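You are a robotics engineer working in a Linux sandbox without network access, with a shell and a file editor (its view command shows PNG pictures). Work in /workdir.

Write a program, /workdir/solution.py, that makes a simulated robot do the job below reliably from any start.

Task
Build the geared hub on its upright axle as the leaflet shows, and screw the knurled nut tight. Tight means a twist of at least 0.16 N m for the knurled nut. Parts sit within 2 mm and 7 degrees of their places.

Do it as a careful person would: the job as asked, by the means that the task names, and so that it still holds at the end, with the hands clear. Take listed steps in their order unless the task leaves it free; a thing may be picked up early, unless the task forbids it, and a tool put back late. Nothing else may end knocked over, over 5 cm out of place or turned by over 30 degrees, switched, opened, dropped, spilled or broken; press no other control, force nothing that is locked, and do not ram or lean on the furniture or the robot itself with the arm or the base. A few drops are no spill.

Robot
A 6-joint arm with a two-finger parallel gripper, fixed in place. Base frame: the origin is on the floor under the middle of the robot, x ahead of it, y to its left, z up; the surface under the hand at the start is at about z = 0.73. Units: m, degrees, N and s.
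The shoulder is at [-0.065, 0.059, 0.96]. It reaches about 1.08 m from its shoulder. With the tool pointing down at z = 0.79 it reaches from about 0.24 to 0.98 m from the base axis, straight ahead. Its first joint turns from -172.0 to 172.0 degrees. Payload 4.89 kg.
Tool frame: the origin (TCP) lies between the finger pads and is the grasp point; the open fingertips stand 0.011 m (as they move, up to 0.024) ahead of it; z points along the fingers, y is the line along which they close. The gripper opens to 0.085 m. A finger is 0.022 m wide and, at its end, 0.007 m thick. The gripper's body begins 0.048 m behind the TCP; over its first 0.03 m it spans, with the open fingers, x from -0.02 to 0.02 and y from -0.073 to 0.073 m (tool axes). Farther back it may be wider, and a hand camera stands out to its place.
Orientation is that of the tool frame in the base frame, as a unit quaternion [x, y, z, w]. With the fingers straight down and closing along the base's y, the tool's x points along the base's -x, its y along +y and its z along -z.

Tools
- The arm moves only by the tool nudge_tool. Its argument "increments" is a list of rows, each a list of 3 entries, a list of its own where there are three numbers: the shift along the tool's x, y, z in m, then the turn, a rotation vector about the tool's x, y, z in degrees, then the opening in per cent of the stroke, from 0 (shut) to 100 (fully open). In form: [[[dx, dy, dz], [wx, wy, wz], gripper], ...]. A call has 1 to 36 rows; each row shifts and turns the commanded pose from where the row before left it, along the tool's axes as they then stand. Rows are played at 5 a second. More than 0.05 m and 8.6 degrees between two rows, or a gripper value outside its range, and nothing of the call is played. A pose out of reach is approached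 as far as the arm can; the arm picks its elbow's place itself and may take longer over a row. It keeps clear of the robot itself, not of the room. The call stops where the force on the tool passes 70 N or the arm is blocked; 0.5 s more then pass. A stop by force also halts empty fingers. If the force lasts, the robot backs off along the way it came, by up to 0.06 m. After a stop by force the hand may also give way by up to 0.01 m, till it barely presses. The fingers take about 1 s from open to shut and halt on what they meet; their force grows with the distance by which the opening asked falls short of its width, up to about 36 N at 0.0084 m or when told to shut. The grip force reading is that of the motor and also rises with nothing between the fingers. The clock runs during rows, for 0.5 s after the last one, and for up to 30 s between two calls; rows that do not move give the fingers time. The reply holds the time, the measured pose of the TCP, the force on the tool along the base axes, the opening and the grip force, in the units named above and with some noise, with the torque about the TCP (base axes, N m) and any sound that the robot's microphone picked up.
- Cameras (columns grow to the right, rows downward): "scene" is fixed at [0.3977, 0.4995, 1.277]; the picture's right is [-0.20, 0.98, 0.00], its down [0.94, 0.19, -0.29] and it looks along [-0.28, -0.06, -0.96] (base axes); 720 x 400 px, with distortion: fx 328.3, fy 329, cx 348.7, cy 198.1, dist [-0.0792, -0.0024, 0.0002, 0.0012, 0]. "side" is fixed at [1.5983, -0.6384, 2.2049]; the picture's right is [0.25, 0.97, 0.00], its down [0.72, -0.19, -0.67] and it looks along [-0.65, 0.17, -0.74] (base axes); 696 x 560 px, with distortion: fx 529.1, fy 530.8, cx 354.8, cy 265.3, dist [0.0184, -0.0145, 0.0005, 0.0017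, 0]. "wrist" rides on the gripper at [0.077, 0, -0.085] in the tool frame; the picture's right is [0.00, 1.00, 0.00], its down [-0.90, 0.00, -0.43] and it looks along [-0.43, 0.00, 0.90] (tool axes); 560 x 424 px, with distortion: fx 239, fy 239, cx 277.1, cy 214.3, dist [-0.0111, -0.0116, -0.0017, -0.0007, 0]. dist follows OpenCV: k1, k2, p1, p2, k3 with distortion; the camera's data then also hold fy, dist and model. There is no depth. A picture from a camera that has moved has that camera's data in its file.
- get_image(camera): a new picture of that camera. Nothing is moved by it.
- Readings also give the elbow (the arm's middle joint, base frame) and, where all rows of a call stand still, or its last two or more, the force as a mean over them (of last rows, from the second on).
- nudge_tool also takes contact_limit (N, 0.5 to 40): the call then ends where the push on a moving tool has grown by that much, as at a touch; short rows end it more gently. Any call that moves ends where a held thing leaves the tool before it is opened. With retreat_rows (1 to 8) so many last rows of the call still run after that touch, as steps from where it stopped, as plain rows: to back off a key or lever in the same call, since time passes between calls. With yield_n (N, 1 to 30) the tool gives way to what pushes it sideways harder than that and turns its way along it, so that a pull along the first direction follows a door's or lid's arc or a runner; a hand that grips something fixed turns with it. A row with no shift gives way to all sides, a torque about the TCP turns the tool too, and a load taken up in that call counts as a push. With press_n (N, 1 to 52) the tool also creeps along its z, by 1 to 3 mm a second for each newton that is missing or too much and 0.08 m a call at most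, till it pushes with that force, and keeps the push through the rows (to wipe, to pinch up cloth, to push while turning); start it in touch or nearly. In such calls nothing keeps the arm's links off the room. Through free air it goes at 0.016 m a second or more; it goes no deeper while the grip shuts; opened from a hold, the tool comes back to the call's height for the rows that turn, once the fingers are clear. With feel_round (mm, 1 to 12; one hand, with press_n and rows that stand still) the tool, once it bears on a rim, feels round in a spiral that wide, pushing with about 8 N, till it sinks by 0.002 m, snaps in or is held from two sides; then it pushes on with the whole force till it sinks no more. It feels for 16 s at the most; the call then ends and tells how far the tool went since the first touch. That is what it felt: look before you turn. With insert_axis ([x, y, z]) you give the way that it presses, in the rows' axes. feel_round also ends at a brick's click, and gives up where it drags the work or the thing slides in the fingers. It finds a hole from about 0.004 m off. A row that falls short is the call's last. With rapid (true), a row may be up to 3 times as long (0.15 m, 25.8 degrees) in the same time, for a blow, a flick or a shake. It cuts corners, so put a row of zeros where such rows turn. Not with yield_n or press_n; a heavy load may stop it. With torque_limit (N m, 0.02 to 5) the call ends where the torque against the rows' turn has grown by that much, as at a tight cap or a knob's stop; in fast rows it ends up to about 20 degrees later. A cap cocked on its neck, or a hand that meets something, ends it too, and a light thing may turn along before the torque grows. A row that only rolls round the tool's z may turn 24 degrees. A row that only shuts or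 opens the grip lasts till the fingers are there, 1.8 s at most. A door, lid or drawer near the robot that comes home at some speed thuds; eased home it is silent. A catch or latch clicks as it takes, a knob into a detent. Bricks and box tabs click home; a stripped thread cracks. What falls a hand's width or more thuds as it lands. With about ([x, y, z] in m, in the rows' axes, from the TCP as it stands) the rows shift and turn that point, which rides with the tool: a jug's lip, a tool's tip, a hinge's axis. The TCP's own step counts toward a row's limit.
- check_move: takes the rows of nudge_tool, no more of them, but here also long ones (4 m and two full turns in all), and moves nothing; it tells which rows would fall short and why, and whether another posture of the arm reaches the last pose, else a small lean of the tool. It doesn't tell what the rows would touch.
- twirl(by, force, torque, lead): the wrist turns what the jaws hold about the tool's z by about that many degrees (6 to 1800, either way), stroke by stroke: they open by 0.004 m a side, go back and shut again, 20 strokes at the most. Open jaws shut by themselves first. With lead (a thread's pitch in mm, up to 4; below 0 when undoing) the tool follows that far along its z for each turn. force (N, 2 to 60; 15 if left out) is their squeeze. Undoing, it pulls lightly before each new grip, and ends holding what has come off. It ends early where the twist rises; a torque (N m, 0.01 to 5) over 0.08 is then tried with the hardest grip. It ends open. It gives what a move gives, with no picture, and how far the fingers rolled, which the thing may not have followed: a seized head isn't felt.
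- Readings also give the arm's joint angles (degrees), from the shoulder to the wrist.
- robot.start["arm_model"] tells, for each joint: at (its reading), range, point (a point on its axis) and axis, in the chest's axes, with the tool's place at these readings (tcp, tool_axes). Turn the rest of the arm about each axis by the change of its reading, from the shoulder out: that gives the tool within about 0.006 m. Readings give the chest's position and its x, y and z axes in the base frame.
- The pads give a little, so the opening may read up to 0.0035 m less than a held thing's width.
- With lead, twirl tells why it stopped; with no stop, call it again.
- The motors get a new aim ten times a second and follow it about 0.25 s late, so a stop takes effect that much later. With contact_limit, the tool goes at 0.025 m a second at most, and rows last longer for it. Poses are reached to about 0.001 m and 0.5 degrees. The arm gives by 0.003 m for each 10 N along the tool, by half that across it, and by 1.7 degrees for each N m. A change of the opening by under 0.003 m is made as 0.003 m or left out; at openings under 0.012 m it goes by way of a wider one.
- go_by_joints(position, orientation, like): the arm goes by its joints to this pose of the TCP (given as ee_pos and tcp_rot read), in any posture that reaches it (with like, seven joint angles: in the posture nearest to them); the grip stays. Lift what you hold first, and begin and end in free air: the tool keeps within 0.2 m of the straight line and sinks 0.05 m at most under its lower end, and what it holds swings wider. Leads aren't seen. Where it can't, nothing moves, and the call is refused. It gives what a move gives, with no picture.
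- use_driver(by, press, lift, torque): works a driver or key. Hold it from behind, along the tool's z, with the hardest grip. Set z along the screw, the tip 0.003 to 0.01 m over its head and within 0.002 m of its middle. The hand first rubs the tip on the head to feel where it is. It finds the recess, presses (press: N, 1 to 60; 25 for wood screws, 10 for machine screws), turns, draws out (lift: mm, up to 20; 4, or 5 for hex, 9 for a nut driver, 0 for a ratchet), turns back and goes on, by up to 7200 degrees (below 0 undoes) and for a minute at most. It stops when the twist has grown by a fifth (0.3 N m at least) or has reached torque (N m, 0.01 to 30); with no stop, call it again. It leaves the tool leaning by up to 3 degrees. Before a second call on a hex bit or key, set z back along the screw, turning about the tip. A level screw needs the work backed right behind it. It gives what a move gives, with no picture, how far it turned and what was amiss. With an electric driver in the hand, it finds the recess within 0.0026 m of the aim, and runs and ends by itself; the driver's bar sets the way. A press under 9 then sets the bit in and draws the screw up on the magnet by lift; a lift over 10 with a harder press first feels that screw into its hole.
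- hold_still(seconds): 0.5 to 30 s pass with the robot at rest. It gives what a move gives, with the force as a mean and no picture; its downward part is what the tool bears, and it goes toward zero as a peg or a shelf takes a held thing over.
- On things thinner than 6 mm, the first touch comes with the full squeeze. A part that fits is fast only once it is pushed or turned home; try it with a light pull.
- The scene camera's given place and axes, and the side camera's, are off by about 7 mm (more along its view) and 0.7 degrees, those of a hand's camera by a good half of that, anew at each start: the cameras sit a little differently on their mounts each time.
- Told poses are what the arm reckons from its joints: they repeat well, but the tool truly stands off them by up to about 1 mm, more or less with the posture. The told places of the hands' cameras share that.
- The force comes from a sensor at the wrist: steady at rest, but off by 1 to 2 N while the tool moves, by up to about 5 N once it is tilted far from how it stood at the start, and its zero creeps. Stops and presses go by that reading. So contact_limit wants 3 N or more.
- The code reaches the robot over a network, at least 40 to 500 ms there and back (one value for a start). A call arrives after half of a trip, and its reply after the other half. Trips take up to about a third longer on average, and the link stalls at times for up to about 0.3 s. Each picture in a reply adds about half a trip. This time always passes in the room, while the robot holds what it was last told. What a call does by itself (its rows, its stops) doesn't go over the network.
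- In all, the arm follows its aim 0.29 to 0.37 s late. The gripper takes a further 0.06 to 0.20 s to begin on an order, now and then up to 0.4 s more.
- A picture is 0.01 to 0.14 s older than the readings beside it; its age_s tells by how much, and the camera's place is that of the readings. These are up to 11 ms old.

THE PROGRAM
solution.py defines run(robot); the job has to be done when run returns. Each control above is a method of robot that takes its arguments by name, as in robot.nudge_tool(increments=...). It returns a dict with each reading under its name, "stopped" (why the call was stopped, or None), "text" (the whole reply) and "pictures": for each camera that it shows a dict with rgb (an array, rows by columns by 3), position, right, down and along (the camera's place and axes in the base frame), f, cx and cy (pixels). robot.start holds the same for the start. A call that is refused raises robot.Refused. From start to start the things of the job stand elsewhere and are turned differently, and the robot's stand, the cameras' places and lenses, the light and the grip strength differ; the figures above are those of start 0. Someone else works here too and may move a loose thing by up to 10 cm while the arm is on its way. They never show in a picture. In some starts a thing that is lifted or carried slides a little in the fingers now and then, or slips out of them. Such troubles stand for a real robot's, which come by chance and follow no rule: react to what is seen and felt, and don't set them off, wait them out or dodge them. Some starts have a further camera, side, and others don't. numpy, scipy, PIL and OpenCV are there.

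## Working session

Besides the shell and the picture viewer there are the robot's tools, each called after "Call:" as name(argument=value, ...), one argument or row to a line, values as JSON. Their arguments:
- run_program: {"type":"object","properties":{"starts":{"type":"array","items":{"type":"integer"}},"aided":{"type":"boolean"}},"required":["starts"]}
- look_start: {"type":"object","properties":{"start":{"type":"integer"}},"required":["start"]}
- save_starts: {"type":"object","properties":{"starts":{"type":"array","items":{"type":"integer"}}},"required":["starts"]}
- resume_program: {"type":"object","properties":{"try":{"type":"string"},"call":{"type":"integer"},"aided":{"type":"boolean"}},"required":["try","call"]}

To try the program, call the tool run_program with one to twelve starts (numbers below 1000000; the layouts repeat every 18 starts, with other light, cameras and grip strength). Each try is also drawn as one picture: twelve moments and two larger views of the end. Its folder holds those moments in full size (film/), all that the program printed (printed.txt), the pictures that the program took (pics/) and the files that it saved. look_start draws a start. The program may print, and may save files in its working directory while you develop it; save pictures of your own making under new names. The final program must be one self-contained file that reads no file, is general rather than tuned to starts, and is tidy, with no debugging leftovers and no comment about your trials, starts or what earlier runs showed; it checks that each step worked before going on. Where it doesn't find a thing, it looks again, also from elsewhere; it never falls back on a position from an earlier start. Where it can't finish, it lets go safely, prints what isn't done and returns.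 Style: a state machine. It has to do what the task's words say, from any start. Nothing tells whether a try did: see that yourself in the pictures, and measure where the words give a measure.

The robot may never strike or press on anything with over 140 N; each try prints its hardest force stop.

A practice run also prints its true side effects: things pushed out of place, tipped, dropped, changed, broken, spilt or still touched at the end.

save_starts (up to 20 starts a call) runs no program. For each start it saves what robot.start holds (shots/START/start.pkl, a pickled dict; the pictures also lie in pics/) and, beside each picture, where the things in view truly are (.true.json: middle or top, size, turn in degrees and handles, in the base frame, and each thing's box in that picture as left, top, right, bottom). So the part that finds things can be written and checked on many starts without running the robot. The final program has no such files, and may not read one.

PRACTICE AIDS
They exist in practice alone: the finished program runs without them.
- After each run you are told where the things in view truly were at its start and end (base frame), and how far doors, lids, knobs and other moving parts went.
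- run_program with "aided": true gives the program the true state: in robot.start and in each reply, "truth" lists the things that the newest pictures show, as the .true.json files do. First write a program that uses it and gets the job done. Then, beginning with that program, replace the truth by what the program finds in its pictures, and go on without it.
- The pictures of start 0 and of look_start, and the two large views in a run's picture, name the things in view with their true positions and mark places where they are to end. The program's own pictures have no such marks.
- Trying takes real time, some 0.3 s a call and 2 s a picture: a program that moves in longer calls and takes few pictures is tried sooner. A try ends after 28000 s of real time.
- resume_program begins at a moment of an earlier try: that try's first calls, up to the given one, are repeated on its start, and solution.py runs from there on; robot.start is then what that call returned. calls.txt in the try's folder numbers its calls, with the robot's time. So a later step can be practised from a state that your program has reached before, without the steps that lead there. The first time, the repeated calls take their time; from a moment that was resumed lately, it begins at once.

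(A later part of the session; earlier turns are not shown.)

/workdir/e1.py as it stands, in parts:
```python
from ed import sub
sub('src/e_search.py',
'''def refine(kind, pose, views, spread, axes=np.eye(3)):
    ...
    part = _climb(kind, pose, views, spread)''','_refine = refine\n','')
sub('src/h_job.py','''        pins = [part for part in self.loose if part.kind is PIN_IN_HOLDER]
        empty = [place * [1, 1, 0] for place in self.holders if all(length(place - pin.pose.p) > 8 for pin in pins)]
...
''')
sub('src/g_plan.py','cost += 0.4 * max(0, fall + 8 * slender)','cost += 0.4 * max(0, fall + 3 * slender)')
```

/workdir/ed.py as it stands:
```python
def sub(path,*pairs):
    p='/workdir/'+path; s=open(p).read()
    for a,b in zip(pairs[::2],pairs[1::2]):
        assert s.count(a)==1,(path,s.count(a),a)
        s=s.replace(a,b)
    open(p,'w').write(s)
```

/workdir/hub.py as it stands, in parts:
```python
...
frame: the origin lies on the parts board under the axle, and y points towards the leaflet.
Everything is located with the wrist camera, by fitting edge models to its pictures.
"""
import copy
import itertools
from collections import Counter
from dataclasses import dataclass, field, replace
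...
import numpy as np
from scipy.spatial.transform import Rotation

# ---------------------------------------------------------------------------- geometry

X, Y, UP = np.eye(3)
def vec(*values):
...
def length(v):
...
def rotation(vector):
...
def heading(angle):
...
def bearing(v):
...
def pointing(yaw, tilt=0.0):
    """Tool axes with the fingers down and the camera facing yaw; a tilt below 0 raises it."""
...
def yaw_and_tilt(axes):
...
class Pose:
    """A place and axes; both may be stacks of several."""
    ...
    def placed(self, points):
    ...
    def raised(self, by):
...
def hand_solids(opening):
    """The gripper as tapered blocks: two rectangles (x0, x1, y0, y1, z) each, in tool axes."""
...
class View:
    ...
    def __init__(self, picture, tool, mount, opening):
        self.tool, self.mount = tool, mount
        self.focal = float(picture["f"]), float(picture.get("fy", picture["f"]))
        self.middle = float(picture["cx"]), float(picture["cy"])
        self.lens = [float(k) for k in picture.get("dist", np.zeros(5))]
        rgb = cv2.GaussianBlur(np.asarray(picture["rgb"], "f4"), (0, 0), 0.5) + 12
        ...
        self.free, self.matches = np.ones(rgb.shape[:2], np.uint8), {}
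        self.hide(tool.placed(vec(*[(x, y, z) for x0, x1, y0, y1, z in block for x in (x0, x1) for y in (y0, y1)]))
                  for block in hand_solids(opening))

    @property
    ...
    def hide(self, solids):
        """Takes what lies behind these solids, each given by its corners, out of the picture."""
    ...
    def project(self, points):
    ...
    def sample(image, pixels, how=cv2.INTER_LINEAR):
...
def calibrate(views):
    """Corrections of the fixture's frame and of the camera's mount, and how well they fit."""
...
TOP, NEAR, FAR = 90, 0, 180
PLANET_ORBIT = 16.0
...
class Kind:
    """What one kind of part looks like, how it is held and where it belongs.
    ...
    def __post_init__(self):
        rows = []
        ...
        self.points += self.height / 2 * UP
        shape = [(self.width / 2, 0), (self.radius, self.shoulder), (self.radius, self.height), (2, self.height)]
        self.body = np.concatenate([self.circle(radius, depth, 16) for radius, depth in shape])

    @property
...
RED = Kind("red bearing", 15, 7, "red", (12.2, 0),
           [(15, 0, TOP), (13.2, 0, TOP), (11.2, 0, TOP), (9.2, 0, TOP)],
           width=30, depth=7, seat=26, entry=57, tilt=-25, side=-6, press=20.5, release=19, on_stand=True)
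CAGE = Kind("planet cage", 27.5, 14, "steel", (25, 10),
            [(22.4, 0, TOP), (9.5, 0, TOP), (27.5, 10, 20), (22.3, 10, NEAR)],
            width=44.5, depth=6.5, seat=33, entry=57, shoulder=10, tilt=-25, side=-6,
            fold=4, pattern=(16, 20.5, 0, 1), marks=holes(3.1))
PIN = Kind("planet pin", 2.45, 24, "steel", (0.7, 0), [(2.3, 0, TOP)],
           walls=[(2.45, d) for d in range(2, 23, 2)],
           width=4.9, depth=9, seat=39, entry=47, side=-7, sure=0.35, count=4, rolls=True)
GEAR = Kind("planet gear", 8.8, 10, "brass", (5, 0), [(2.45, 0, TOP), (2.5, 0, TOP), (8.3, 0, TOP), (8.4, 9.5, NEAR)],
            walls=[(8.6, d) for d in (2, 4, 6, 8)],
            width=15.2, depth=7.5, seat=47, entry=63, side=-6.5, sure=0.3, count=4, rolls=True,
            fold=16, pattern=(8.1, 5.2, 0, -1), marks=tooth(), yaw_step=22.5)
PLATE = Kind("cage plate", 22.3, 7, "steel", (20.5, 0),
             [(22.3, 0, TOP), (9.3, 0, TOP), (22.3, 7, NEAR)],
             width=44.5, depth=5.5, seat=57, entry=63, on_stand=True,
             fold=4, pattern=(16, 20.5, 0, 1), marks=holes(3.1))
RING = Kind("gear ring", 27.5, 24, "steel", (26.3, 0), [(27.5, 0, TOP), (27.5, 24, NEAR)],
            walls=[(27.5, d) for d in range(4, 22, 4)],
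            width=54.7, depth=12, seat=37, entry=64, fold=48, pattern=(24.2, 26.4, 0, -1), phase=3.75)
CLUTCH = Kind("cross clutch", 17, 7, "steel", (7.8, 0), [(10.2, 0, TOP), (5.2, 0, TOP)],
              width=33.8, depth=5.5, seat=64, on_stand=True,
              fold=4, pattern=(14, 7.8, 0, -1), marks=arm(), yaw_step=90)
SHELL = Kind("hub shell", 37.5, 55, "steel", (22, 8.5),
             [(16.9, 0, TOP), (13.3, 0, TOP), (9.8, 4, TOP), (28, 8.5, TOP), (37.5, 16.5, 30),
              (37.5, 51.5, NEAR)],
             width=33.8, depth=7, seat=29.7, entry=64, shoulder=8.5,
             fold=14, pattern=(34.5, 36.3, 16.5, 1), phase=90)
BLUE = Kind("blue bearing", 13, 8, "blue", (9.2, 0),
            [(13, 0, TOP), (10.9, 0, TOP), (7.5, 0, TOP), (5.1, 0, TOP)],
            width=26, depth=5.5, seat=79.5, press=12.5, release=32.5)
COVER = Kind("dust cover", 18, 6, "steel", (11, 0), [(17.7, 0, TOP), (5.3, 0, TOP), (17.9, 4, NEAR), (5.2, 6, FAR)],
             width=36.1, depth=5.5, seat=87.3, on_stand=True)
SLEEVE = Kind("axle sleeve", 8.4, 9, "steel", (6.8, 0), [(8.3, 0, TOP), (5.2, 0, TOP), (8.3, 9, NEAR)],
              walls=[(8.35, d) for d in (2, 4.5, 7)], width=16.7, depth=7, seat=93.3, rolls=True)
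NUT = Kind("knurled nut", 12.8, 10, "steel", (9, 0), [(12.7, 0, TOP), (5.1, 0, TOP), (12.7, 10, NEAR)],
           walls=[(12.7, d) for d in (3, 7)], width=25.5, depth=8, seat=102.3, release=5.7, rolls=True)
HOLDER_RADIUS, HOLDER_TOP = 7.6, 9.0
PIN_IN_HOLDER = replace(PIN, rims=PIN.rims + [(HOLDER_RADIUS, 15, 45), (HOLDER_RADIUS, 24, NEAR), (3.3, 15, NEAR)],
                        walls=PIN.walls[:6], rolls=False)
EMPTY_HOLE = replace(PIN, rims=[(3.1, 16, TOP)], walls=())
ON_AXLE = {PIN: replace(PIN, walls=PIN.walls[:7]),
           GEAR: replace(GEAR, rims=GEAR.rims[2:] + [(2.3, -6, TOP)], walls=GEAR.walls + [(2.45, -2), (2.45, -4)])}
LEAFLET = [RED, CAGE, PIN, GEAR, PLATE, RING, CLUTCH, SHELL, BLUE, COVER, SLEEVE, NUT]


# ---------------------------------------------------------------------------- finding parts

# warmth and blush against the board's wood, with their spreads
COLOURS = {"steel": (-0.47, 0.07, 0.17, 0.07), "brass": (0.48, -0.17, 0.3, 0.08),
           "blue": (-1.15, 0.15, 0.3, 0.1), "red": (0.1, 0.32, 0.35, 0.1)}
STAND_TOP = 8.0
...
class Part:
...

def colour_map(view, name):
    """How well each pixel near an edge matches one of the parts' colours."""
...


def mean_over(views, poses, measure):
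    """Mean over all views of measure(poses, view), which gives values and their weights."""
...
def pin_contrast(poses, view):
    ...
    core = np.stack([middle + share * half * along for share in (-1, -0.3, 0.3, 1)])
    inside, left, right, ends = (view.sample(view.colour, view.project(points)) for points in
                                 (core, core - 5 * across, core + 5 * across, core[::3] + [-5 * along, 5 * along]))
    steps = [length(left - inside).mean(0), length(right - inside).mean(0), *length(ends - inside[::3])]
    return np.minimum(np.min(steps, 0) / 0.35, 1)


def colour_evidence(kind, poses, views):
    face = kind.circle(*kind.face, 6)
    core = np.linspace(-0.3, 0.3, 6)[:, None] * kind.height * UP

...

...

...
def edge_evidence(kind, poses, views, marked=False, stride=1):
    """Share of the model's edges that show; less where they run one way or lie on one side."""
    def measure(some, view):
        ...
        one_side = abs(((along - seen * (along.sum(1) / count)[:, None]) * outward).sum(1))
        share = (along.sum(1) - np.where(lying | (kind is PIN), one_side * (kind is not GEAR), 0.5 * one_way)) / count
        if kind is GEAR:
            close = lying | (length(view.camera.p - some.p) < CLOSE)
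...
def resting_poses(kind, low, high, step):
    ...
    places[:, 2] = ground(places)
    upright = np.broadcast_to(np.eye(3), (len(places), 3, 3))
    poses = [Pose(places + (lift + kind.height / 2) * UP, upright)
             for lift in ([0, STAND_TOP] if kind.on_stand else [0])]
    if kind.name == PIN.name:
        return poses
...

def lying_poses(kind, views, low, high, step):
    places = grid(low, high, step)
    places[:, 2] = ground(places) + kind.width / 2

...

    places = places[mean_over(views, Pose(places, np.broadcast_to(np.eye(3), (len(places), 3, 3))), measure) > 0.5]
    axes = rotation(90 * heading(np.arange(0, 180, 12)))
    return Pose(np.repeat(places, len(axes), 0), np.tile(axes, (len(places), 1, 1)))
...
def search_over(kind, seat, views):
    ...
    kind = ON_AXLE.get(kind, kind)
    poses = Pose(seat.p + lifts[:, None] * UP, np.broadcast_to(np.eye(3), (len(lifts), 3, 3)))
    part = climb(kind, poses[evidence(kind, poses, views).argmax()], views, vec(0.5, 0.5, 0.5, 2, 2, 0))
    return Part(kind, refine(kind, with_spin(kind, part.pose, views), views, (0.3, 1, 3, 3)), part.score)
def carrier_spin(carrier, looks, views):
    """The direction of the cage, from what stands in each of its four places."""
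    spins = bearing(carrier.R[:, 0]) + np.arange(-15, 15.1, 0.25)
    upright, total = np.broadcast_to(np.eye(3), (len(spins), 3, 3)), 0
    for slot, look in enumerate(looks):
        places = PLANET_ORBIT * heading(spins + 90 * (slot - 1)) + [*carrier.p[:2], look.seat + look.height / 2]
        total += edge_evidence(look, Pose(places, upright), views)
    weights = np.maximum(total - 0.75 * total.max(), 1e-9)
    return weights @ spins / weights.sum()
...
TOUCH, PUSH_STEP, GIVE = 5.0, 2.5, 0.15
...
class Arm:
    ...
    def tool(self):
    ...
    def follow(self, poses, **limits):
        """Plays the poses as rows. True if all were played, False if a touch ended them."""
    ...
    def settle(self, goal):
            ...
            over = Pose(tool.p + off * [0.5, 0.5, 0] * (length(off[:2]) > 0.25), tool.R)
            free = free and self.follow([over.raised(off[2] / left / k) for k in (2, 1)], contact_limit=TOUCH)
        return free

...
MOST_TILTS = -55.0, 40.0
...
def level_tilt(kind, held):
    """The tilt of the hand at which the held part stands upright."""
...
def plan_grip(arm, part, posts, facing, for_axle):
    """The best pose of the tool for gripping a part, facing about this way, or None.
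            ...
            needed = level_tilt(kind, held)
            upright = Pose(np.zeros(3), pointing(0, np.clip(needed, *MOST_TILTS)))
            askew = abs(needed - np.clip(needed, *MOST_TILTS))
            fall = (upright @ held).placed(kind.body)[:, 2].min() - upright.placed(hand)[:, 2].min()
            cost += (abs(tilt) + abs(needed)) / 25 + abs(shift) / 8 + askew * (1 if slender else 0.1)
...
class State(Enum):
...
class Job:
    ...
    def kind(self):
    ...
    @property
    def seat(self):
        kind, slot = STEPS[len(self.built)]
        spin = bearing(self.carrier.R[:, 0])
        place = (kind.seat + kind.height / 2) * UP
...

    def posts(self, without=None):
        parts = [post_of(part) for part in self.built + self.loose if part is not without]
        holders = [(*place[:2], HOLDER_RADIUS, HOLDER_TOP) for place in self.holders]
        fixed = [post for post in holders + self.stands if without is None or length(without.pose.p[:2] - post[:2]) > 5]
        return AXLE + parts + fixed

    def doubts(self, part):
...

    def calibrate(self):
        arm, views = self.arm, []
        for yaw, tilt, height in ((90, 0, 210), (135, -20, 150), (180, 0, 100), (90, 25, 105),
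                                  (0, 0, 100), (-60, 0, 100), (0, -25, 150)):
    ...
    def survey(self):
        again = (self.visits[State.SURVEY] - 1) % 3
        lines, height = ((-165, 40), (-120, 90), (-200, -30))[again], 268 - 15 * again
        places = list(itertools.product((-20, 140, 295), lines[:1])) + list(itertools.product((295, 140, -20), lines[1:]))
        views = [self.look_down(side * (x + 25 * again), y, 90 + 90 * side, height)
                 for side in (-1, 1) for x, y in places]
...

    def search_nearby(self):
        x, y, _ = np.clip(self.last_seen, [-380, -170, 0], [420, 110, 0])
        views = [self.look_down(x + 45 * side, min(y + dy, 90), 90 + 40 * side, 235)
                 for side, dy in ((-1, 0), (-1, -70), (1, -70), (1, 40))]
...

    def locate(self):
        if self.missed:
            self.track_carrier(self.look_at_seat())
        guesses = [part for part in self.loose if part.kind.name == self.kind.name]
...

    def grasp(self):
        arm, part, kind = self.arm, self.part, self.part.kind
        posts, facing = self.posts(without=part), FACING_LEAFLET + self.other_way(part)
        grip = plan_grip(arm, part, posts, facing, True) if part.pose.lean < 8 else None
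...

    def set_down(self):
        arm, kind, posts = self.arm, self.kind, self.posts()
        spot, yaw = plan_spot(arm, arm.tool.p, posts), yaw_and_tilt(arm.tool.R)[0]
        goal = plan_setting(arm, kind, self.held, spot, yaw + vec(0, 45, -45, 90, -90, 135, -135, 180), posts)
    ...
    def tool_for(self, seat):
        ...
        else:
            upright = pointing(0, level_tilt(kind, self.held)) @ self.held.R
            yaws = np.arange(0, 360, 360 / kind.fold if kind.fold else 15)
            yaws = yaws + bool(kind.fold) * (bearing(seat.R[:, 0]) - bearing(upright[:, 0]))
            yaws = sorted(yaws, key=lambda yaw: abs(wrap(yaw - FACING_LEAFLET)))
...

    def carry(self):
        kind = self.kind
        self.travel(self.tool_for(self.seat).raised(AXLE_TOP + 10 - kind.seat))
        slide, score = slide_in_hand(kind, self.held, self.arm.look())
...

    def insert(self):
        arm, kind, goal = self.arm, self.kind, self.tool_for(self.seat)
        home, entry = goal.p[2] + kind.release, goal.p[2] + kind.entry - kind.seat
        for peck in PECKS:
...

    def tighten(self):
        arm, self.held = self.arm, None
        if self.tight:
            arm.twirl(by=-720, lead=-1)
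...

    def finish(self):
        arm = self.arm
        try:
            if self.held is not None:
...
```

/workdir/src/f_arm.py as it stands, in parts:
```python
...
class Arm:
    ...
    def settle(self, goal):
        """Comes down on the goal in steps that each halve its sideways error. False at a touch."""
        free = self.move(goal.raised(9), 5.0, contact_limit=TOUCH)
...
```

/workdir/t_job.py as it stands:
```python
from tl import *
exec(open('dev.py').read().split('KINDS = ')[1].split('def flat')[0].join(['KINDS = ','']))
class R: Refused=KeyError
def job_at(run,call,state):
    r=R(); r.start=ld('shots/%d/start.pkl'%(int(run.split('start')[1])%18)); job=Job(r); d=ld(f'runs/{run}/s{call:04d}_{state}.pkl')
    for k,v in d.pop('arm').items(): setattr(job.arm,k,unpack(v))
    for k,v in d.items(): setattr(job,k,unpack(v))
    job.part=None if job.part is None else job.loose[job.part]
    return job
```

```bash
cd /workdir && cp -r src src_bak1 && cat > build.sh <<'E'
python - <<'P'
import glob
open('hub.py','w').write('\n\n\n'.join(open(f).read().strip('\n') for f in sorted(glob.glob('src/*.py')))+'\n')
P
if [ "$1" = dev ]; then cat hub.py dev.py > solution.py; fi
if [ "$1" = final ]; then cp hub.py solution.py; fi
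E
python - <<'E'
from ed import sub
sub('src/a_geometry.py', '''Everything is located with the wrist camera, by fitting edge models to its pictures.
''','''Everything is located with the wrist camera, by fitting edge models to its pictures.

The states run FIND_FIXTURE, CALIBRATE, SURVEY, and then for each part LOCATE, GRASP, CARRY,
INSERT (with PRESS for a bearing, TIGHTEN for the nut) and VERIFY. The others handle trouble.
''', '''import Rotation

# ----''','''import Rotation


# ----''')
sub('src/b_view.py','''        self.hide(tool.placed(vec(*[(x, y, z) for x0, x1, y0, y1, z in block for x in (x0, x1) for y in (y0, y1)]))
                  for block in hand_solids(opening))
''','''        blocks = [[(x, y, z) for x0, x1, y0, y1, z in block for x in (x0, x1) for y in (y0, y1)]
                  for block in hand_solids(opening)]
        self.hide(tool.placed(vec(*corners)) for corners in blocks)
''')
sub('src/d_parts.py','''        shape = [(self.width / 2, 0), (self.radius, self.shoulder), (self.radius, self.height), (2, self.height)]
''','''        shape = [(self.width / 2, 0), (self.radius, self.shoulder),
                 (self.radius, self.height), (2, self.height)]
''','''GEAR = Kind("planet gear", 8.8, 10, "brass", (5, 0), [(2.45, 0, TOP), (2.5, 0, TOP), (8.3, 0, TOP), (8.4, 9.5, NEAR)],
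''','''GEAR = Kind("planet gear", 8.8, 10, "brass", (5, 0),
            [(2.45, 0, TOP), (2.5, 0, TOP), (8.3, 0, TOP), (8.4, 9.5, NEAR)],
''','''COVER = Kind("dust cover", 18, 6, "steel", (11, 0), [(17.7, 0, TOP), (5.3, 0, TOP), (17.9, 4, NEAR), (5.2, 6, FAR)],
''','''COVER = Kind("dust cover", 18, 6, "steel", (11, 0),
             [(17.7, 0, TOP), (5.3, 0, TOP), (17.9, 4, NEAR), (5.2, 6, FAR)],
''','''HOLDER_RADIUS, HOLDER_TOP = 7.6, 9.0
PIN_IN_HOLDER = replace(PIN, rims=PIN.rims + [(HOLDER_RADIUS, 15, 45), (HOLDER_RADIUS, 24, NEAR), (3.3, 15, NEAR)],
                        walls=PIN.walls[:6], rolls=False)
''','''LEAFLET = [RED, CAGE, PIN, GEAR, PLATE, RING, CLUTCH, SHELL, BLUE, COVER, SLEEVE, NUT]

# how pins and gears look where they stand in or on something
HOLDER_RADIUS, HOLDER_TOP = 7.6, 9.0
HOLDER_RIMS = [(HOLDER_RADIUS, 15, 45), (HOLDER_RADIUS, 24, NEAR), (3.3, 15, NEAR)]
PIN_IN_HOLDER = replace(PIN, rims=PIN.rims + HOLDER_RIMS, walls=PIN.walls[:6], rolls=False)
''','''           GEAR: replace(GEAR, rims=GEAR.rims[2:] + [(2.3, -6, TOP)], walls=GEAR.walls + [(2.45, -2), (2.45, -4)])}
LEAFLET = [RED, CAGE, PIN, GEAR, PLATE, RING, CLUTCH, SHELL, BLUE, COVER, SLEEVE, NUT]
''','''           GEAR: replace(GEAR, rims=GEAR.rims[2:] + [(2.3, -6, TOP)],
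                         walls=GEAR.walls + [(2.45, -2), (2.45, -4)])}
''')
sub('src/e_search.py','''    inside, left, right, ends = (view.sample(view.colour, view.project(points)) for points in
                                 (core, core - 5 * across, core + 5 * across, core[::3] + [-5 * along, 5 * along]))
''','''    places = core, core - 5 * across, core + 5 * across, core[::3] + [-5 * along, 5 * along]
    inside, left, right, ends = (view.sample(view.colour, view.project(points)) for points in places)
''','''        share = (along.sum(1) - np.where(lying | (kind is PIN), one_side * (kind is not GEAR), 0.5 * one_way)) / count
''','''        bias = np.where(lying | (kind is PIN), one_side * (kind is not GEAR), 0.5 * one_way)
        share = (along.sum(1) - bias) / count
''','''    places = places[mean_over(views, Pose(places, np.broadcast_to(np.eye(3), (len(places), 3, 3))), measure) > 0.5]
''','''    places = places[mean_over(views, upright(places), measure) > 0.5]
''','''    upright = np.broadcast_to(np.eye(3), (len(places), 3, 3))
    poses = [Pose(places + (lift + kind.height / 2) * UP, upright)
             for lift in ([0, STAND_TOP] if kind.on_stand else [0])]
''','''    lifts = [0, STAND_TOP] if kind.on_stand else [0]
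    poses = [upright(places + (lift + kind.height / 2) * UP) for lift in lifts]
''','''    poses = Pose(seat.p + lifts[:, None] * UP, np.broadcast_to(np.eye(3), (len(lifts), 3, 3)))
''','''    poses = upright(seat.p + lifts[:, None] * UP)
''','''    spins = bearing(carrier.R[:, 0]) + np.arange(-15, 15.1, 0.25)
    upright, total = np.broadcast_to(np.eye(3), (len(spins), 3, 3)), 0
    for slot, look in enumerate(looks):
        places = PLANET_ORBIT * heading(spins + 90 * (slot - 1)) + [*carrier.p[:2], look.seat + look.height / 2]
        total += edge_evidence(look, Pose(places, upright), views)
''','''    spins, total = bearing(carrier.R[:, 0]) + np.arange(-15, 15.1, 0.25), 0
    for slot, look in enumerate(looks):
        middle = vec(*carrier.p[:2], look.seat + look.height / 2)
        total += edge_evidence(look, upright(middle + PLANET_ORBIT * heading(spins + 90 * (slot - 1))), views)
''','''def colour_map(view, name):''','''def upright(places):
    return Pose(places, np.broadcast_to(np.eye(3), (len(places), 3, 3)))


def colour_map(view, name):''','''def lying_poses(kind, views, low, high, step):
''','''def lying_poses(kind, views, low, high, step):
    """Poses on its side, wherever its colour shows in an area."""
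''','''def colour_evidence(kind, poses, views):
''','''def colour_evidence(kind, poses, views):
    """Share of the model's face that has the kind's colour."""
''')
sub('src/g_plan.py','''            upright = Pose(np.zeros(3), pointing(0, np.clip(needed, *MOST_TILTS)))
''','''            righted = Pose(np.zeros(3), pointing(0, np.clip(needed, *MOST_TILTS)))
''','''(upright @ held).placed(kind.body)[:, 2].min() - upright.placed(hand)''','''(righted @ held).placed(kind.body)[:, 2].min() - righted.placed(hand)''')
sub('src/f_arm.py','''                if False''' if False else '''            free = free and self.follow([over.raised(off[2] / left / k) for k in (2, 1)], contact_limit=TOUCH)
''','''            steps = [over.raised(off[2] / left / k) for k in (2, 1)]
            free = free and self.follow(steps, contact_limit=TOUCH)
''')
sub('src/h_job.py','''        fixed = [post for post in holders + self.stands if without is None or length(without.pose.p[:2] - post[:2]) > 5]
''','''        fixed = [post for post in holders + self.stands
                 if without is None or length(without.pose.p[:2] - post[:2]) > 5]
''','''        again = (self.visits[State.SURVEY] - 1) % 3
        lines, height = ((-165, 40), (-120, 90), (-200, -30))[again], 268 - 15 * again
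        places = list(itertools.product((-20, 140, 295), lines[:1])) + list(itertools.product((295, 140, -20), lines[1:]))
''','''        """Looks over the whole work area, each time from other places, and lists the loose parts."""
        again = (self.visits[State.SURVEY] - 1) % 3
        (near, far), height = ((-165, 40), (-120, 90), (-200, -30))[again], 268 - 15 * again
        places = [(x, near) for x in (-20, 140, 295)] + [(x, far) for x in (295, 140, -20)]
''','''            upright = pointing(0, level_tilt(kind, self.held)) @ self.held.R
''','''            righted = pointing(0, level_tilt(kind, self.held)) @ self.held.R
''','''bearing(upright[:, 0]))''','''bearing(righted[:, 0]))''',
'''    def calibrate(self):
''','''    def calibrate(self):
        """Fits the fixture's frame and the camera's mount to views from all round the axle."""
''','''    def search_nearby(self):
''','''    def search_nearby(self):
        """Looks for the part round the place where it was last seen or held."""
''','''    def locate(self):
''','''    def locate(self):
        """Measures the next part from two close views."""
''','''    def grasp(self):
''','''    def grasp(self):
        """Checks that the part is still in its place, grips it and lifts it."""
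''','''    def set_down(self):
''','''    def set_down(self):
        """Stands the held part upright on the board, so that it can be gripped anew."""
''','''    def carry(self):
''','''    def carry(self):
        """Brings the part over its seat and looks whether it has slid in the fingers."""
''','''    def insert(self):
''','''    def insert(self):
        """Lowers the part by feel; where it sticks at the entry, tries again a little aside."""
''','''    def tighten(self):
''','''    def tighten(self):
        """Runs the nut down till the twist is reached; one that bound too high is first undone."""
''','''    def posts(self, without=None):
''','''    def posts(self, without=None):
        """All that the hand has to keep clear of."""
''','''    def seat(self):
''','''    def seat(self):
        """Where the next part belongs."""
''','''    def finish(self):
''','''    def finish(self):
        """Puts down what it holds, takes the hand away and tells what is done."""
''')
E
sh build.sh dev; awk 'length>110{print FILENAME":"FNR": "length}' src/*.py; grep -n "upright" hub.py
```

```text
src/f_arm.py:125: 112
533:def upright(places):
640:    poses = [upright(places + (lift + kind.height / 2) * UP) for lift in lifts]
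668:    places = places[mean_over(views, upright(places), measure) > 0.5]
807:    poses = upright(seat.p + lifts[:, None] * UP)
817:        total += edge_evidence(look, upright(middle + PLANET_ORBIT * heading(spins + 90 * (slot - 1))), views)
1013:    Posts are upright cylinders: x, y, radius and top. Points may be a stack of sets.
1030:    """The tilt of the hand at which the held part stands upright."""
1051:    For the axle, only the kind's own grip will do; else any from which it can be set upright.
1428:        """Stands the held part upright on the board, so that it can be gripped anew."""
```

```bash
cd /workdir && export OMP_NUM_THREADS=1 OPENBLAS_NUM_THREADS=1 && cat > t_ends.py <<'E'
from t_job import *
job=job_at('033_start53',443,'GRASP'); part=job.part
print(part.pose.p, part.pose.axis, job.posts(without=part)[:6])
ENDS=replace(PIN, radius=12, height=4.9, width=24, depth=4.2, yaw_step=180, side=0)
def cross(part): return Part(ENDS, Pose(part.pose.p, rotation((bearing(part.pose.axis)+90)*UP)))
posts=job.posts(without=part)
t=time.time(); print(plan_grip(job.arm,part,posts,90,False)); g=plan_grip(job.arm,cross(part),posts,90,False); print(g and (g.p,yaw_and_tilt(g.R)),time.time()-t)
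for r in (28,32,36,40,44,48,52,56):
    row=''
    for a in range(0,91,15):
        p=Part(PIN,Pose(r*heading(200)+15.45*UP, rotation(90*heading(200+a+90))))
        row+=' %s%s'%('N' if plan_grip(job.arm,p,posts,90,False) else '-','E' if plan_grip(job.arm,cross(p),posts,90,False) else '-')
    print(r,row)
E
python t_ends.py
```

```text
[-37.79  -9.93  15.08] [ 0.68 -0.73 -0.  ] [(0, 0, 4.75, 115.0), (0, 0, 9.0, 57.0), (np.float64(0.0), np.float64(0.0), np.float64(15.000000000000002), np.float64(33.0)), (np.float64(0.0), np.float64(0.0), np.float64(27.5), np.float64(47.0)), (np.float64(-0.2466570220830094), np.float64(-15.817899642190627), np.float64(2.4500000000000015), np.float64(63.0)), (np.float64(15.88898563205603), np.float64(-0.3976597702065694), np.float64(2.4500000000000015), np.float64(63.0))]
None
None 0.25362467765808105
28  -- -- -- -- -- -- --
32  N- N- -- -- -- -- --
36  N- N- N- -- -- -- -E
40  N- N- N- N- -- -E -E
44  N- N- N- N- NE NE NE
48  N- N- N- N- NE NE NE
52  N- N- N- NE NE NE NE
56  N- N- N- NE NE NE NE
```

```bash
cd /workdir && python - <<'E'
from ed import sub
sub('src/f_arm.py','''        """Comes down on the goal in steps that each halve its sideways error. False at a touch."""''','''        """Comes down on the goal in steps that each halve its sideways error. False at a touch."""''')
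E
sed -n 125p src/f_arm.py; sh build.sh dev; python -c "import solution"
```

```text
        return self.follow([start.raised(z) for z in np.linspace(0, by, 2 + int(abs(by) / step))[1:]], **limits)
```

Call:
run_program(
  starts=[113,108,115,121,118,119,120,125],
  aided=true,
)

```text
start 113: the program ran to its end; ended at 1233 s after 835 calls; force stops 0; side effects: none; picture: runs/034_start113/film.png
truly, at the start (base frame, m): red bearing middle [0.075, 0.595, 0.753], turned 0.0 degrees; planet cage middle [-0.018, 0.53, 0.747], turned 107.0 degrees; planet gear middle [0.417, 0.562, 0.747], turned 96.0 degrees; planet gear middle [0.309, 0.525, 0.735], turned -60.0 degrees; planet gear middle [0.268, 0.786, 0.747], turned 105.0 degrees; planet gear middle [0.592, 0.632, 0.747], turned 52.0 degrees; cage plate middle [0.075, 0.685, 0.753], turned 0.0 degrees; gear ring middle [-0.209, 0.701, 0.75], turned 177.0 degrees; cross clutch middle [0.075, 0.78, 0.753], turned 0.0 degrees; hub shell middle [-0.068, 0.732, 0.769], turned -63.0 degrees; blue bearing middle [0.346, 0.827, 0.746], turned -22.0 degrees; dust cover middle [0.405, 0.74, 0.753], turned 0.0 degrees; axle sleeve middle [0.578, 0.582, 0.746], turned 138.0 degrees; knurled nut middle [0.214, 0.593, 0.747], turned -142.0 degrees; hub gear parts board middle [0.205, 0.69, 0.741], turned 0.0 degrees; hub axle middle [0.205, 0.71, 0.799], turned 0.0 degrees
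truly, at the end (base frame, m): red bearing middle [0.205, 0.71, 0.771], turned 0.0 degrees; planet cage middle [0.205, 0.71, 0.782], turned 90.0 degrees; planet gear middle [0.221, 0.71, 0.794], turned -167.0 degrees; planet gear middle [0.205, 0.694, 0.794], turned 57.0 degrees; cage plate middle [0.205, 0.71, 0.802], turned 0.0 degrees; gear ring middle [0.205, 0.71, 0.791], turned 179.0 degrees; cross clutch middle [0.205, 0.71, 0.809], turned -1.0 degrees; hub shell middle [0.205, 0.71, 0.799], turned -53.0 degrees; blue bearing middle [0.205, 0.71, 0.826], turned -25.0 degrees; dust cover middle [0.205, 0.71, 0.832], turned -7.0 degrees; axle sleeve middle [0.205, 0.71, 0.84], turned 99.0 degrees; knurled nut middle [0.205, 0.71, 0.849], turned -124.0 degrees; hub axle middle [0.205, 0.71, 0.799], turned 0.0 degrees; hub gear parts board middle [0.205, 0.69, 0.741], turned 0.0 degrees; hub gear leaflet middle [0.3, 0.975, 0.863], turned -2.0 degrees
The red bearing is in place.
The planet cage is in place.
The planet pin is in place.
The planet pin is in place.
The planet pin is in place.
The planet pin is in place.
The planet gear is in place.
The planet gear is in place.
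The planet gear is in place.
The planet gear is in place.
The cage plate is in place.
The gear ring is in place.
The cross clutch is in place.
The hub shell is in place.
The blue bearing is in place.
The dust cover is in place.
The axle sleeve is in place.
The knurled nut is in place.
The hub is built and its nut is tight.

start 108: the program ran to its end; ended at 1181 s after 785 calls; force stops 0; side effects: none; picture: runs/034_start108/film.png
truly, at the start (base frame, m): red bearing middle [0.075, 0.495, 0.753], turned 0.0 degrees; planet cage middle [-0.029, 0.43, 0.747], turned -112.0 degrees; planet gear middle [0.181, 0.487, 0.747], turned -161.0 degrees; planet gear middle [0.234, 0.454, 0.747], turned -157.0 degrees; planet gear middle [0.481, 0.426, 0.738], turned -26.0 degrees; planet gear middle [0.515, 0.722, 0.747], turned -18.0 degrees; cage plate middle [0.075, 0.585, 0.753], turned 0.0 degrees; gear ring middle [-0.063, 0.744, 0.754], turned 24.0 degrees; cross clutch middle [0.075, 0.68, 0.753], turned 0.0 degrees; hub shell middle [-0.139, 0.551, 0.769], turned -153.0 degrees; blue bearing middle [0.526, 0.465, 0.746], turned -57.0 degrees; dust cover middle [0.405, 0.64, 0.753], turned 0.0 degrees; axle sleeve middle [0.518, 0.506, 0.746], turned -89.0 degrees; knurled nut middle [0.398, 0.576, 0.747], turned 168.0 degrees; hub axle middle [0.205, 0.61, 0.799], turned 0.0 degrees; hub gear parts board middle [0.205, 0.59, 0.741], turned 0.0 degrees
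truly, at the end (base frame, m): red bearing middle [0.205, 0.61, 0.771], turned -1.0 degrees; planet cage middle [0.206, 0.61, 0.782], turned -90.0 degrees; planet gear middle [0.19, 0.61, 0.794], turned -125.0 degrees; cage plate middle [0.206, 0.609, 0.802], turned 0.0 degrees; gear ring middle [0.205, 0.61, 0.791], turned 29.0 degrees; cross clutch middle [0.205, 0.61, 0.809], turned 0.0 degrees; hub shell middle [0.205, 0.61, 0.799], turned -156.0 degrees; blue bearing middle [0.205, 0.61, 0.826], turned -59.0 degrees; dust cover middle [0.205, 0.61, 0.832], turned -6.0 degrees; axle sleeve middle [0.205, 0.61, 0.84], turned -141.0 degrees; knurled nut middle [0.205, 0.61, 0.849], turned -176.0 degrees; hub axle middle [0.205, 0.61, 0.799], turned 0.0 degrees; hub gear parts board middle [0.205, 0.59, 0.741], turned 0.0 degrees; hub gear leaflet middle [0.219, 0.893, 0.863], turned -8.0 degrees
The red bearing is in place.
The planet cage is in place.
The planet pin is in place.
The planet pin is in place.
The planet pin is in place.
The planet pin is in place.
The planet gear is in place.
The planet gear is in place.
The planet gear is in place.
The planet gear is in place.
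The cage plate is in place.
The gear ring is in place.
The cross clutch is in place.
The hub shell is in place.
The blue bearing is in place.
The dust cover is in place.
The axle sleeve is in place.
The knurled nut is in place.
The hub is built and its nut is tight.

start 115: the program ran to its end; ended at 1425 s after 734 calls; force stops 0; side effects: none; picture: runs/034_start115/film.png
truly, at the start (base frame, m): red bearing middle [0.125, 0.545, 0.753], turned 0.0 degrees; planet cage middle [0.032, 0.581, 0.749], turned 136.0 degrees; planet gear middle [0.342, 0.503, 0.747], turned -17.0 degrees; planet gear middle [0.371, 0.774, 0.747], turned 17.0 degrees; planet gear middle [0.396, 0.731, 0.747], turned 127.0 degrees; planet gear middle [0.583, 0.554, 0.747], turned -68.0 degrees; cage plate middle [0.125, 0.635, 0.753], turned 0.0 degrees; gear ring middle [0.27, 0.511, 0.754], turned -151.0 degrees; cross clutch middle [0.125, 0.73, 0.753], turned 0.0 degrees; hub shell middle [-0.084, 0.645, 0.769], turned 147.0 degrees; blue bearing middle [0.432, 0.622, 0.746], turned -87.0 degrees; dust cover middle [0.455, 0.69, 0.753], turned 0.0 degrees; axle sleeve middle [0.61, 0.712, 0.746], turned -69.0 degrees; knurled nut middle [0.459, 0.495, 0.747], turned -6.0 degrees; hub axle middle [0.255, 0.66, 0.799], turned 0.0 degrees; hub gear parts board middle [0.255, 0.64, 0.741], turned 0.0 degrees
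truly, at the end (base frame, m): red bearing middle [0.255, 0.66, 0.771], turned 1.0 degrees; planet cage middle [0.255, 0.66, 0.782], turned 90.0 degrees; planet gear middle [0.239, 0.66, 0.794], turned -172.0 degrees; cage plate middle [0.255, 0.66, 0.802], turned 3.0 degrees; gear ring middle [0.255, 0.66, 0.791], turned -151.0 degrees; hub shell middle [0.255, 0.66, 0.799], turned 127.0 degrees; blue bearing middle [0.255, 0.66, 0.826], turned -89.0 degrees; dust cover middle [0.255, 0.66, 0.832], turned -7.0 degrees; axle sleeve middle [0.255, 0.66, 0.84], turned -113.0 degrees; knurled nut middle [0.255, 0.66, 0.849], turned 13.0 degrees; hub axle middle [0.255, 0.66, 0.799], turned 0.0 degrees; hub gear parts board middle [0.255, 0.64, 0.741], turned 0.0 degrees; hub gear leaflet middle [0.165, 0.941, 0.863], turned -2.0 degrees
The red bearing is in place.
The planet cage is in place.
The planet pin is in place.
The planet pin is in place.
The planet pin is in place.
The planet pin is in place.
The planet gear is in place.
The planet gear is in place.
The planet gear is in place.
The planet gear is in place.
The cage plate is in place.
The gear ring is in place.
The cross clutch is in place.
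The hub shell is in place.
The blue bearing is in place.
The dust cover is in place.
The axle sleeve is in place.
The knurled nut is in place.
The hub is built and its nut is tight.

start 121: the program ran to its end; ended at 1295 s after 954 calls; force stops 0; side effects: none; picture: runs/034_start121/film.png
truly, at the start (base frame, m): red bearing middle [0.332, 0.368, 0.753], turned -45.0 degrees; planet cage middle [0.392, 0.527, 0.749], turned -46.0 degrees; planet gear middle [0.636, 0.212, 0.747], turned 59.0 degrees; planet gear middle [0.733, 0.294, 0.747], turned -84.0 degrees; planet gear middle [0.636, 0.397, 0.747], turned -131.0 degrees; planet gear middle [0.753, 0.196, 0.747], turned 70.0 degrees; cage plate middle [0.396, 0.431, 0.753], turned -45.0 degrees; gear ring middle [0.36, 0.637, 0.754], turned -78.0 degrees; cross clutch middle [0.463, 0.499, 0.753], turned -45.0 degrees; hub shell middle [0.229, 0.605, 0.769], turned -105.0 degrees; blue bearing middle [0.572, 0.438, 0.746], turned -19.0 degrees; dust cover middle [0.668, 0.237, 0.753], turned -45.0 degrees; axle sleeve middle [0.808, 0.187, 0.746], turned -5.0 degrees; knurled nut middle [0.787, 0.264, 0.747], turned 25.0 degrees; blue nipple driver middle [0.154, 0.706, 0.796], turned -45.0 degrees; rim plug middle [0.064, 0.596, 0.752], turned -45.0 degrees
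truly, at the end (base frame, m): red bearing middle [0.506, 0.357, 0.771], turned -45.0 degrees; planet cage middle [0.506, 0.357, 0.782], turned -45.0 degrees; planet gear middle [0.517, 0.369, 0.794], turned -104.0 degrees; cage plate middle [0.505, 0.357, 0.802], turned -42.0 degrees; gear ring middle [0.505, 0.357, 0.791], turned -74.0 degrees; cross clutch middle [0.474, 0.488, 0.752], turned -45.0 degrees; hub shell middle [0.229, 0.605, 0.769], turned -105.0 degrees; blue bearing middle [0.572, 0.438, 0.746], turned -19.0 degrees; dust cover middle [0.668, 0.237, 0.753], turned -45.0 degrees; axle sleeve middle [0.808, 0.187, 0.746], turned -5.0 degrees; knurled nut middle [0.787, 0.264, 0.747], turned 25.0 degrees; hub axle middle [0.506, 0.357, 0.799], turned -45.0 degrees; hub gear parts board middle [0.491, 0.343, 0.741], turned -45.0 degrees; hub gear leaflet middle [0.656, 0.579, 0.863], turned -44.0 degrees
The red bearing is in place.
The planet cage is in place.
The planet pin slipped out of the fingers.
The planet pin is in place.
The planet pin is in place.
The planet pin is in place.
The planet pin is in place.
The planet gear is in place.
The planet gear is in place.
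The planet gear is in place.
The planet gear is in place.
The cage plate is in place.
The gear ring slipped out of the fingers.
The gear ring is in place.
The cross clutch slipped out of the fingers.
Giving up: no progress in state SURVEY.
Not fitted: 1 x cross clutch, 1 x hub shell, 1 x blue bearing, 1 x dust cover, 1 x axle sleeve, 1 x knurled nut.
The nut is not tight.

start 118: the program ran to its end; ended at 1516 s after 798 calls; force stops 0; side effects: none; picture: runs/034_start118/film.png
truly, at the start (base frame, m): red bearing middle [0.125, 0.495, 0.753], turned 0.0 degrees; planet cage middle [-0.005, 0.704, 0.749], turned 152.0 degrees; planet gear middle [0.53, 0.423, 0.735], turned 148.0 degrees; planet gear middle [0.375, 0.587, 0.747], turned 123.0 degrees; planet gear middle [0.266, 0.444, 0.747], turned -91.0 degrees; planet gear middle [0.597, 0.613, 0.747], turned -167.0 degrees; cage plate middle [0.125, 0.585, 0.753], turned 0.0 degrees; gear ring middle [-0.064, 0.462, 0.754], turned -77.0 degrees; cross clutch middle [0.125, 0.68, 0.753], turned 0.0 degrees; hub shell middle [-0.138, 0.598, 0.769], turned -116.0 degrees; blue bearing middle [0.611, 0.428, 0.741], turned 166.0 degrees; dust cover middle [0.455, 0.64, 0.753], turned 0.0 degrees; axle sleeve middle [0.535, 0.724, 0.746], turned 5.0 degrees; knurled nut middle [0.193, 0.724, 0.747], turned 176.0 degrees; hub axle middle [0.255, 0.61, 0.799], turned 0.0 degrees; hub gear parts board middle [0.255, 0.59, 0.741], turned 0.0 degrees
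truly, at the end (base frame, m): red bearing middle [0.255, 0.61, 0.771], turned 0.0 degrees; planet cage middle [0.256, 0.61, 0.782], turned 179.0 degrees; planet gear middle [0.256, 0.626, 0.794], turned -36.0 degrees; planet gear middle [0.255, 0.594, 0.794], turned 124.0 degrees; planet gear middle [0.271, 0.61, 0.794], turned -78.0 degrees; cage plate middle [0.255, 0.61, 0.802], turned 0.0 degrees; gear ring middle [0.255, 0.61, 0.791], turned -75.0 degrees; cross clutch middle [0.255, 0.61, 0.809], turned -1.0 degrees; hub shell middle [0.255, 0.61, 0.799], turned -129.0 degrees; blue bearing middle [0.256, 0.61, 0.826], turned 158.0 degrees; dust cover middle [0.255, 0.61, 0.832], turned -9.0 degrees; axle sleeve middle [0.255, 0.61, 0.84], turned -72.0 degrees; knurled nut middle [0.255, 0.61, 0.849], turned -168.0 degrees; hub axle middle [0.255, 0.61, 0.799], turned 0.0 degrees; hub gear parts board middle [0.255, 0.59, 0.741], turned 0.0 degrees; hub gear leaflet middle [0.221, 0.902, 0.863], turned 4.0 degrees
The red bearing is in place.
The planet cage is in place.
The planet pin is in place.
The planet pin is in place.
The planet pin is in place.
The planet pin is in place.
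The planet gear is in place.
The planet gear is in place.
The planet gear is in place.
The planet gear is in place.
The cage plate is in place.
The gear ring is in place.
The cross clutch is in place.
The hub shell is in place.
The blue bearing is in place.
The dust cover is in place.
The axle sleeve is in place.
The knurled nut is in place.
The hub is built and its nut is tight.

start 119: the program ran to its end; ended at 1436 s after 742 calls; force stops 0; side effects: none; picture: runs/034_start119/film.png
truly, at the start (base frame, m): red bearing middle [0.075, 0.545, 0.753], turned 0.0 degrees; planet cage middle [0.232, 0.515, 0.749], turned -15.0 degrees; planet pin middle [0.33, 0.535, 0.754], turned 0.0 degrees; planet gear middle [0.055, 0.59, 0.747], turned -76.0 degrees; planet pin middle [0.38, 0.535, 0.754], turned 0.0 degrees; planet gear middle [0.173, 0.763, 0.747], turned 58.0 degrees; planet pin middle [0.43, 0.535, 0.754], turned 0.0 degrees; planet gear middle [0.524, 0.464, 0.735], turned 151.0 degrees; planet pin middle [0.48, 0.535, 0.754], turned 0.0 degrees; planet gear middle [0.561, 0.616, 0.747], turned 136.0 degrees; cage plate middle [0.075, 0.635, 0.753], turned 0.0 degrees; gear ring middle [-0.109, 0.775, 0.754], turned -48.0 degrees; cross clutch middle [0.075, 0.73, 0.753], turned 0.0 degrees; hub shell middle [-0.139, 0.613, 0.769], turned 92.0 degrees; blue bearing middle [0.281, 0.783, 0.746], turned 30.0 degrees; dust cover middle [0.405, 0.69, 0.753], turned 0.0 degrees
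truly, at the end (base frame, m): red bearing middle [0.206, 0.66, 0.771], turned 0.0 degrees; planet cage middle [0.206, 0.66, 0.782], turned 0.0 degrees; planet gear middle [0.222, 0.66, 0.794], turned 12.0 degrees; planet gear middle [0.205, 0.644, 0.794], turned 80.0 degrees; cage plate middle [0.205, 0.66, 0.802], turned 0.0 degrees; gear ring middle [0.205, 0.66, 0.791], turned -45.0 degrees; cross clutch middle [0.205, 0.66, 0.809], turned 0.0 degrees; hub shell middle [0.206, 0.66, 0.799], turned 102.0 degrees; blue bearing middle [0.206, 0.66, 0.826], turned 27.0 degrees; dust cover middle [0.205, 0.66, 0.833], turned -7.0 degrees; axle sleeve middle [0.206, 0.66, 0.84], turned 159.0 degrees; knurled nut middle [0.205, 0.66, 0.849], turned 68.0 degrees; hub axle middle [0.205, 0.66, 0.799], turned 0.0 degrees; hub gear parts board middle [0.205, 0.64, 0.741], turned 0.0 degrees; hub gear leaflet middle [0.256, 0.916, 0.863], turned -2.0 degrees
The red bearing is in place.
The planet cage is in place.
The planet pin is in place.
The planet pin is in place.
The planet pin is in place.
The planet pin is in place.
The planet gear is in place.
The planet gear is in place.
The planet gear is in place.
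The planet gear is in place.
The cage plate is in place.
The gear ring is in place.
The cross clutch is in place.
The hub shell is in place.
The blue bearing is in place.
The dust cover is in place.
The axle sleeve is in place.
The knurled nut is in place.
The hub is built and its nut is tight.

start 120: the program ran to its end; ended at 1285 s after 798 calls; force stops 0; side effects: none; picture: runs/034_start120/film.png
truly, at the start (base frame, m): red bearing middle [0.125, 0.545, 0.753], turned 0.0 degrees; planet cage middle [-0.094, 0.583, 0.749], turned 150.0 degrees; planet gear middle [0.082, 0.498, 0.747], turned -165.0 degrees; planet gear middle [0.241, 0.791, 0.747], turned 65.0 degrees; planet gear middle [0.52, 0.48, 0.738], turned -1.0 degrees; planet gear middle [0.518, 0.677, 0.747], turned -31.0 degrees; cage plate middle [0.125, 0.635, 0.753], turned 0.0 degrees; gear ring middle [-0.002, 0.557, 0.754], turned -88.0 degrees; cross clutch middle [0.125, 0.73, 0.753], turned 0.0 degrees; hub shell middle [-0.102, 0.701, 0.769], turned -157.0 degrees; blue bearing middle [0.218, 0.497, 0.746], turned 71.0 degrees; dust cover middle [0.455, 0.69, 0.753], turned 0.0 degrees; axle sleeve middle [0.63, 0.643, 0.746], turned -176.0 degrees; knurled nut middle [0.148, 0.782, 0.747], turned 53.0 degrees; blue nipple driver middle [-0.24, 0.658, 0.796], turned 0.0 degrees; rim plug middle [-0.226, 0.517, 0.752], turned 0.0 degrees
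truly, at the end (base frame, m): red bearing middle [0.255, 0.66, 0.771], turned -1.0 degrees; planet cage middle [0.255, 0.66, 0.782], turned 179.0 degrees; planet gear middle [0.271, 0.66, 0.794], turned 57.0 degrees; cage plate middle [0.255, 0.659, 0.802], turned 0.0 degrees; gear ring middle [0.255, 0.66, 0.791], turned -82.0 degrees; cross clutch middle [0.255, 0.66, 0.809], turned 0.0 degrees; hub shell middle [0.255, 0.66, 0.799], turned -156.0 degrees; blue bearing middle [0.255, 0.66, 0.826], turned 69.0 degrees; dust cover middle [0.255, 0.66, 0.832], turned -5.0 degrees; axle sleeve middle [0.255, 0.66, 0.84], turned 129.0 degrees; knurled nut middle [0.255, 0.66, 0.849], turned 71.0 degrees; hub axle middle [0.255, 0.66, 0.799], turned 0.0 degrees; hub gear parts board middle [0.255, 0.64, 0.741], turned 0.0 degrees; hub gear leaflet middle [0.273, 0.932, 0.863], turned -4.0 degrees
The red bearing is in place.
The planet cage is in place.
The planet pin is in place.
The planet pin is in place.
The planet pin is in place.
The planet pin is in place.
The planet gear is in place.
The planet gear is in place.
The planet gear is in place.
The planet gear is in place.
The cage plate is in place.
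The gear ring is in place.
The cross clutch is in place.
The hub shell is in place.
The blue bearing is in place.
The dust cover is in place.
The axle sleeve is in place.
The knurled nut is in place.
The hub is built and its nut is tight.

start 125: the program ran to its end; ended at 1314 s after 798 calls; force stops 0; side effects: none; picture: runs/034_start125/film.png
truly, at the start (base frame, m): red bearing middle [0.175, 0.595, 0.753], turned 0.0 degrees; planet cage middle [0.035, 0.854, 0.746], turned 19.0 degrees; planet pin middle [0.43, 0.585, 0.754], turned 0.0 degrees; planet gear middle [0.358, 0.835, 0.747], turned 56.0 degrees; planet gear middle [0.565, 0.685, 0.747], turned 167.0 degrees; cage plate middle [0.175, 0.685, 0.753], turned 0.0 degrees; gear ring middle [0.241, 0.819, 0.754], turned -6.0 degrees; cross clutch middle [0.175, 0.78, 0.753], turned 0.0 degrees; hub shell middle [-0.067, 0.769, 0.769], turned 159.0 degrees; blue bearing middle [0.402, 0.53, 0.742], turned -10.0 degrees; dust cover middle [0.505, 0.74, 0.753], turned 0.0 degrees; axle sleeve middle [0.642, 0.672, 0.746], turned 156.0 degrees; knurled nut middle [0.415, 0.83, 0.747], turned -85.0 degrees
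truly, at the end (base frame, m): red bearing middle [0.305, 0.71, 0.771], turned -1.0 degrees; planet cage middle [0.305, 0.71, 0.782], turned 1.0 degrees; cage plate middle [0.305, 0.71, 0.802], turned 2.0 degrees; gear ring middle [0.305, 0.71, 0.791], turned 0.0 degrees; cross clutch middle [0.305, 0.71, 0.809], turned -1.0 degrees; hub shell middle [0.305, 0.71, 0.799], turned 152.0 degrees; blue bearing middle [0.305, 0.71, 0.826], turned -13.0 degrees; dust cover middle [0.306, 0.71, 0.833], turned -6.0 degrees; axle sleeve middle [0.306, 0.71, 0.84], turned 99.0 degrees; knurled nut middle [0.305, 0.71, 0.849], turned -66.0 degrees; hub axle middle [0.305, 0.71, 0.799], turned 0.0 degrees; hub gear parts board middle [0.305, 0.69, 0.741], turned 0.0 degrees; hub gear leaflet middle [0.305, 0.96, 0.863], turned 0.0 degrees
The red bearing is in place.
The planet cage is in place.
The planet pin is in place.
The planet pin is in place.
The planet pin is in place.
The planet pin is in place.
The planet gear is in place.
The planet gear is in place.
The planet gear is in place.
The planet gear is in place.
The cage plate is in place.
The gear ring is in place.
The cross clutch is in place.
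The hub shell is in place.
The blue bearing is in place.
The dust cover is in place.
The axle sleeve is in place.
The knurled nut is in place.
The hub is built and its nut is tight.
```

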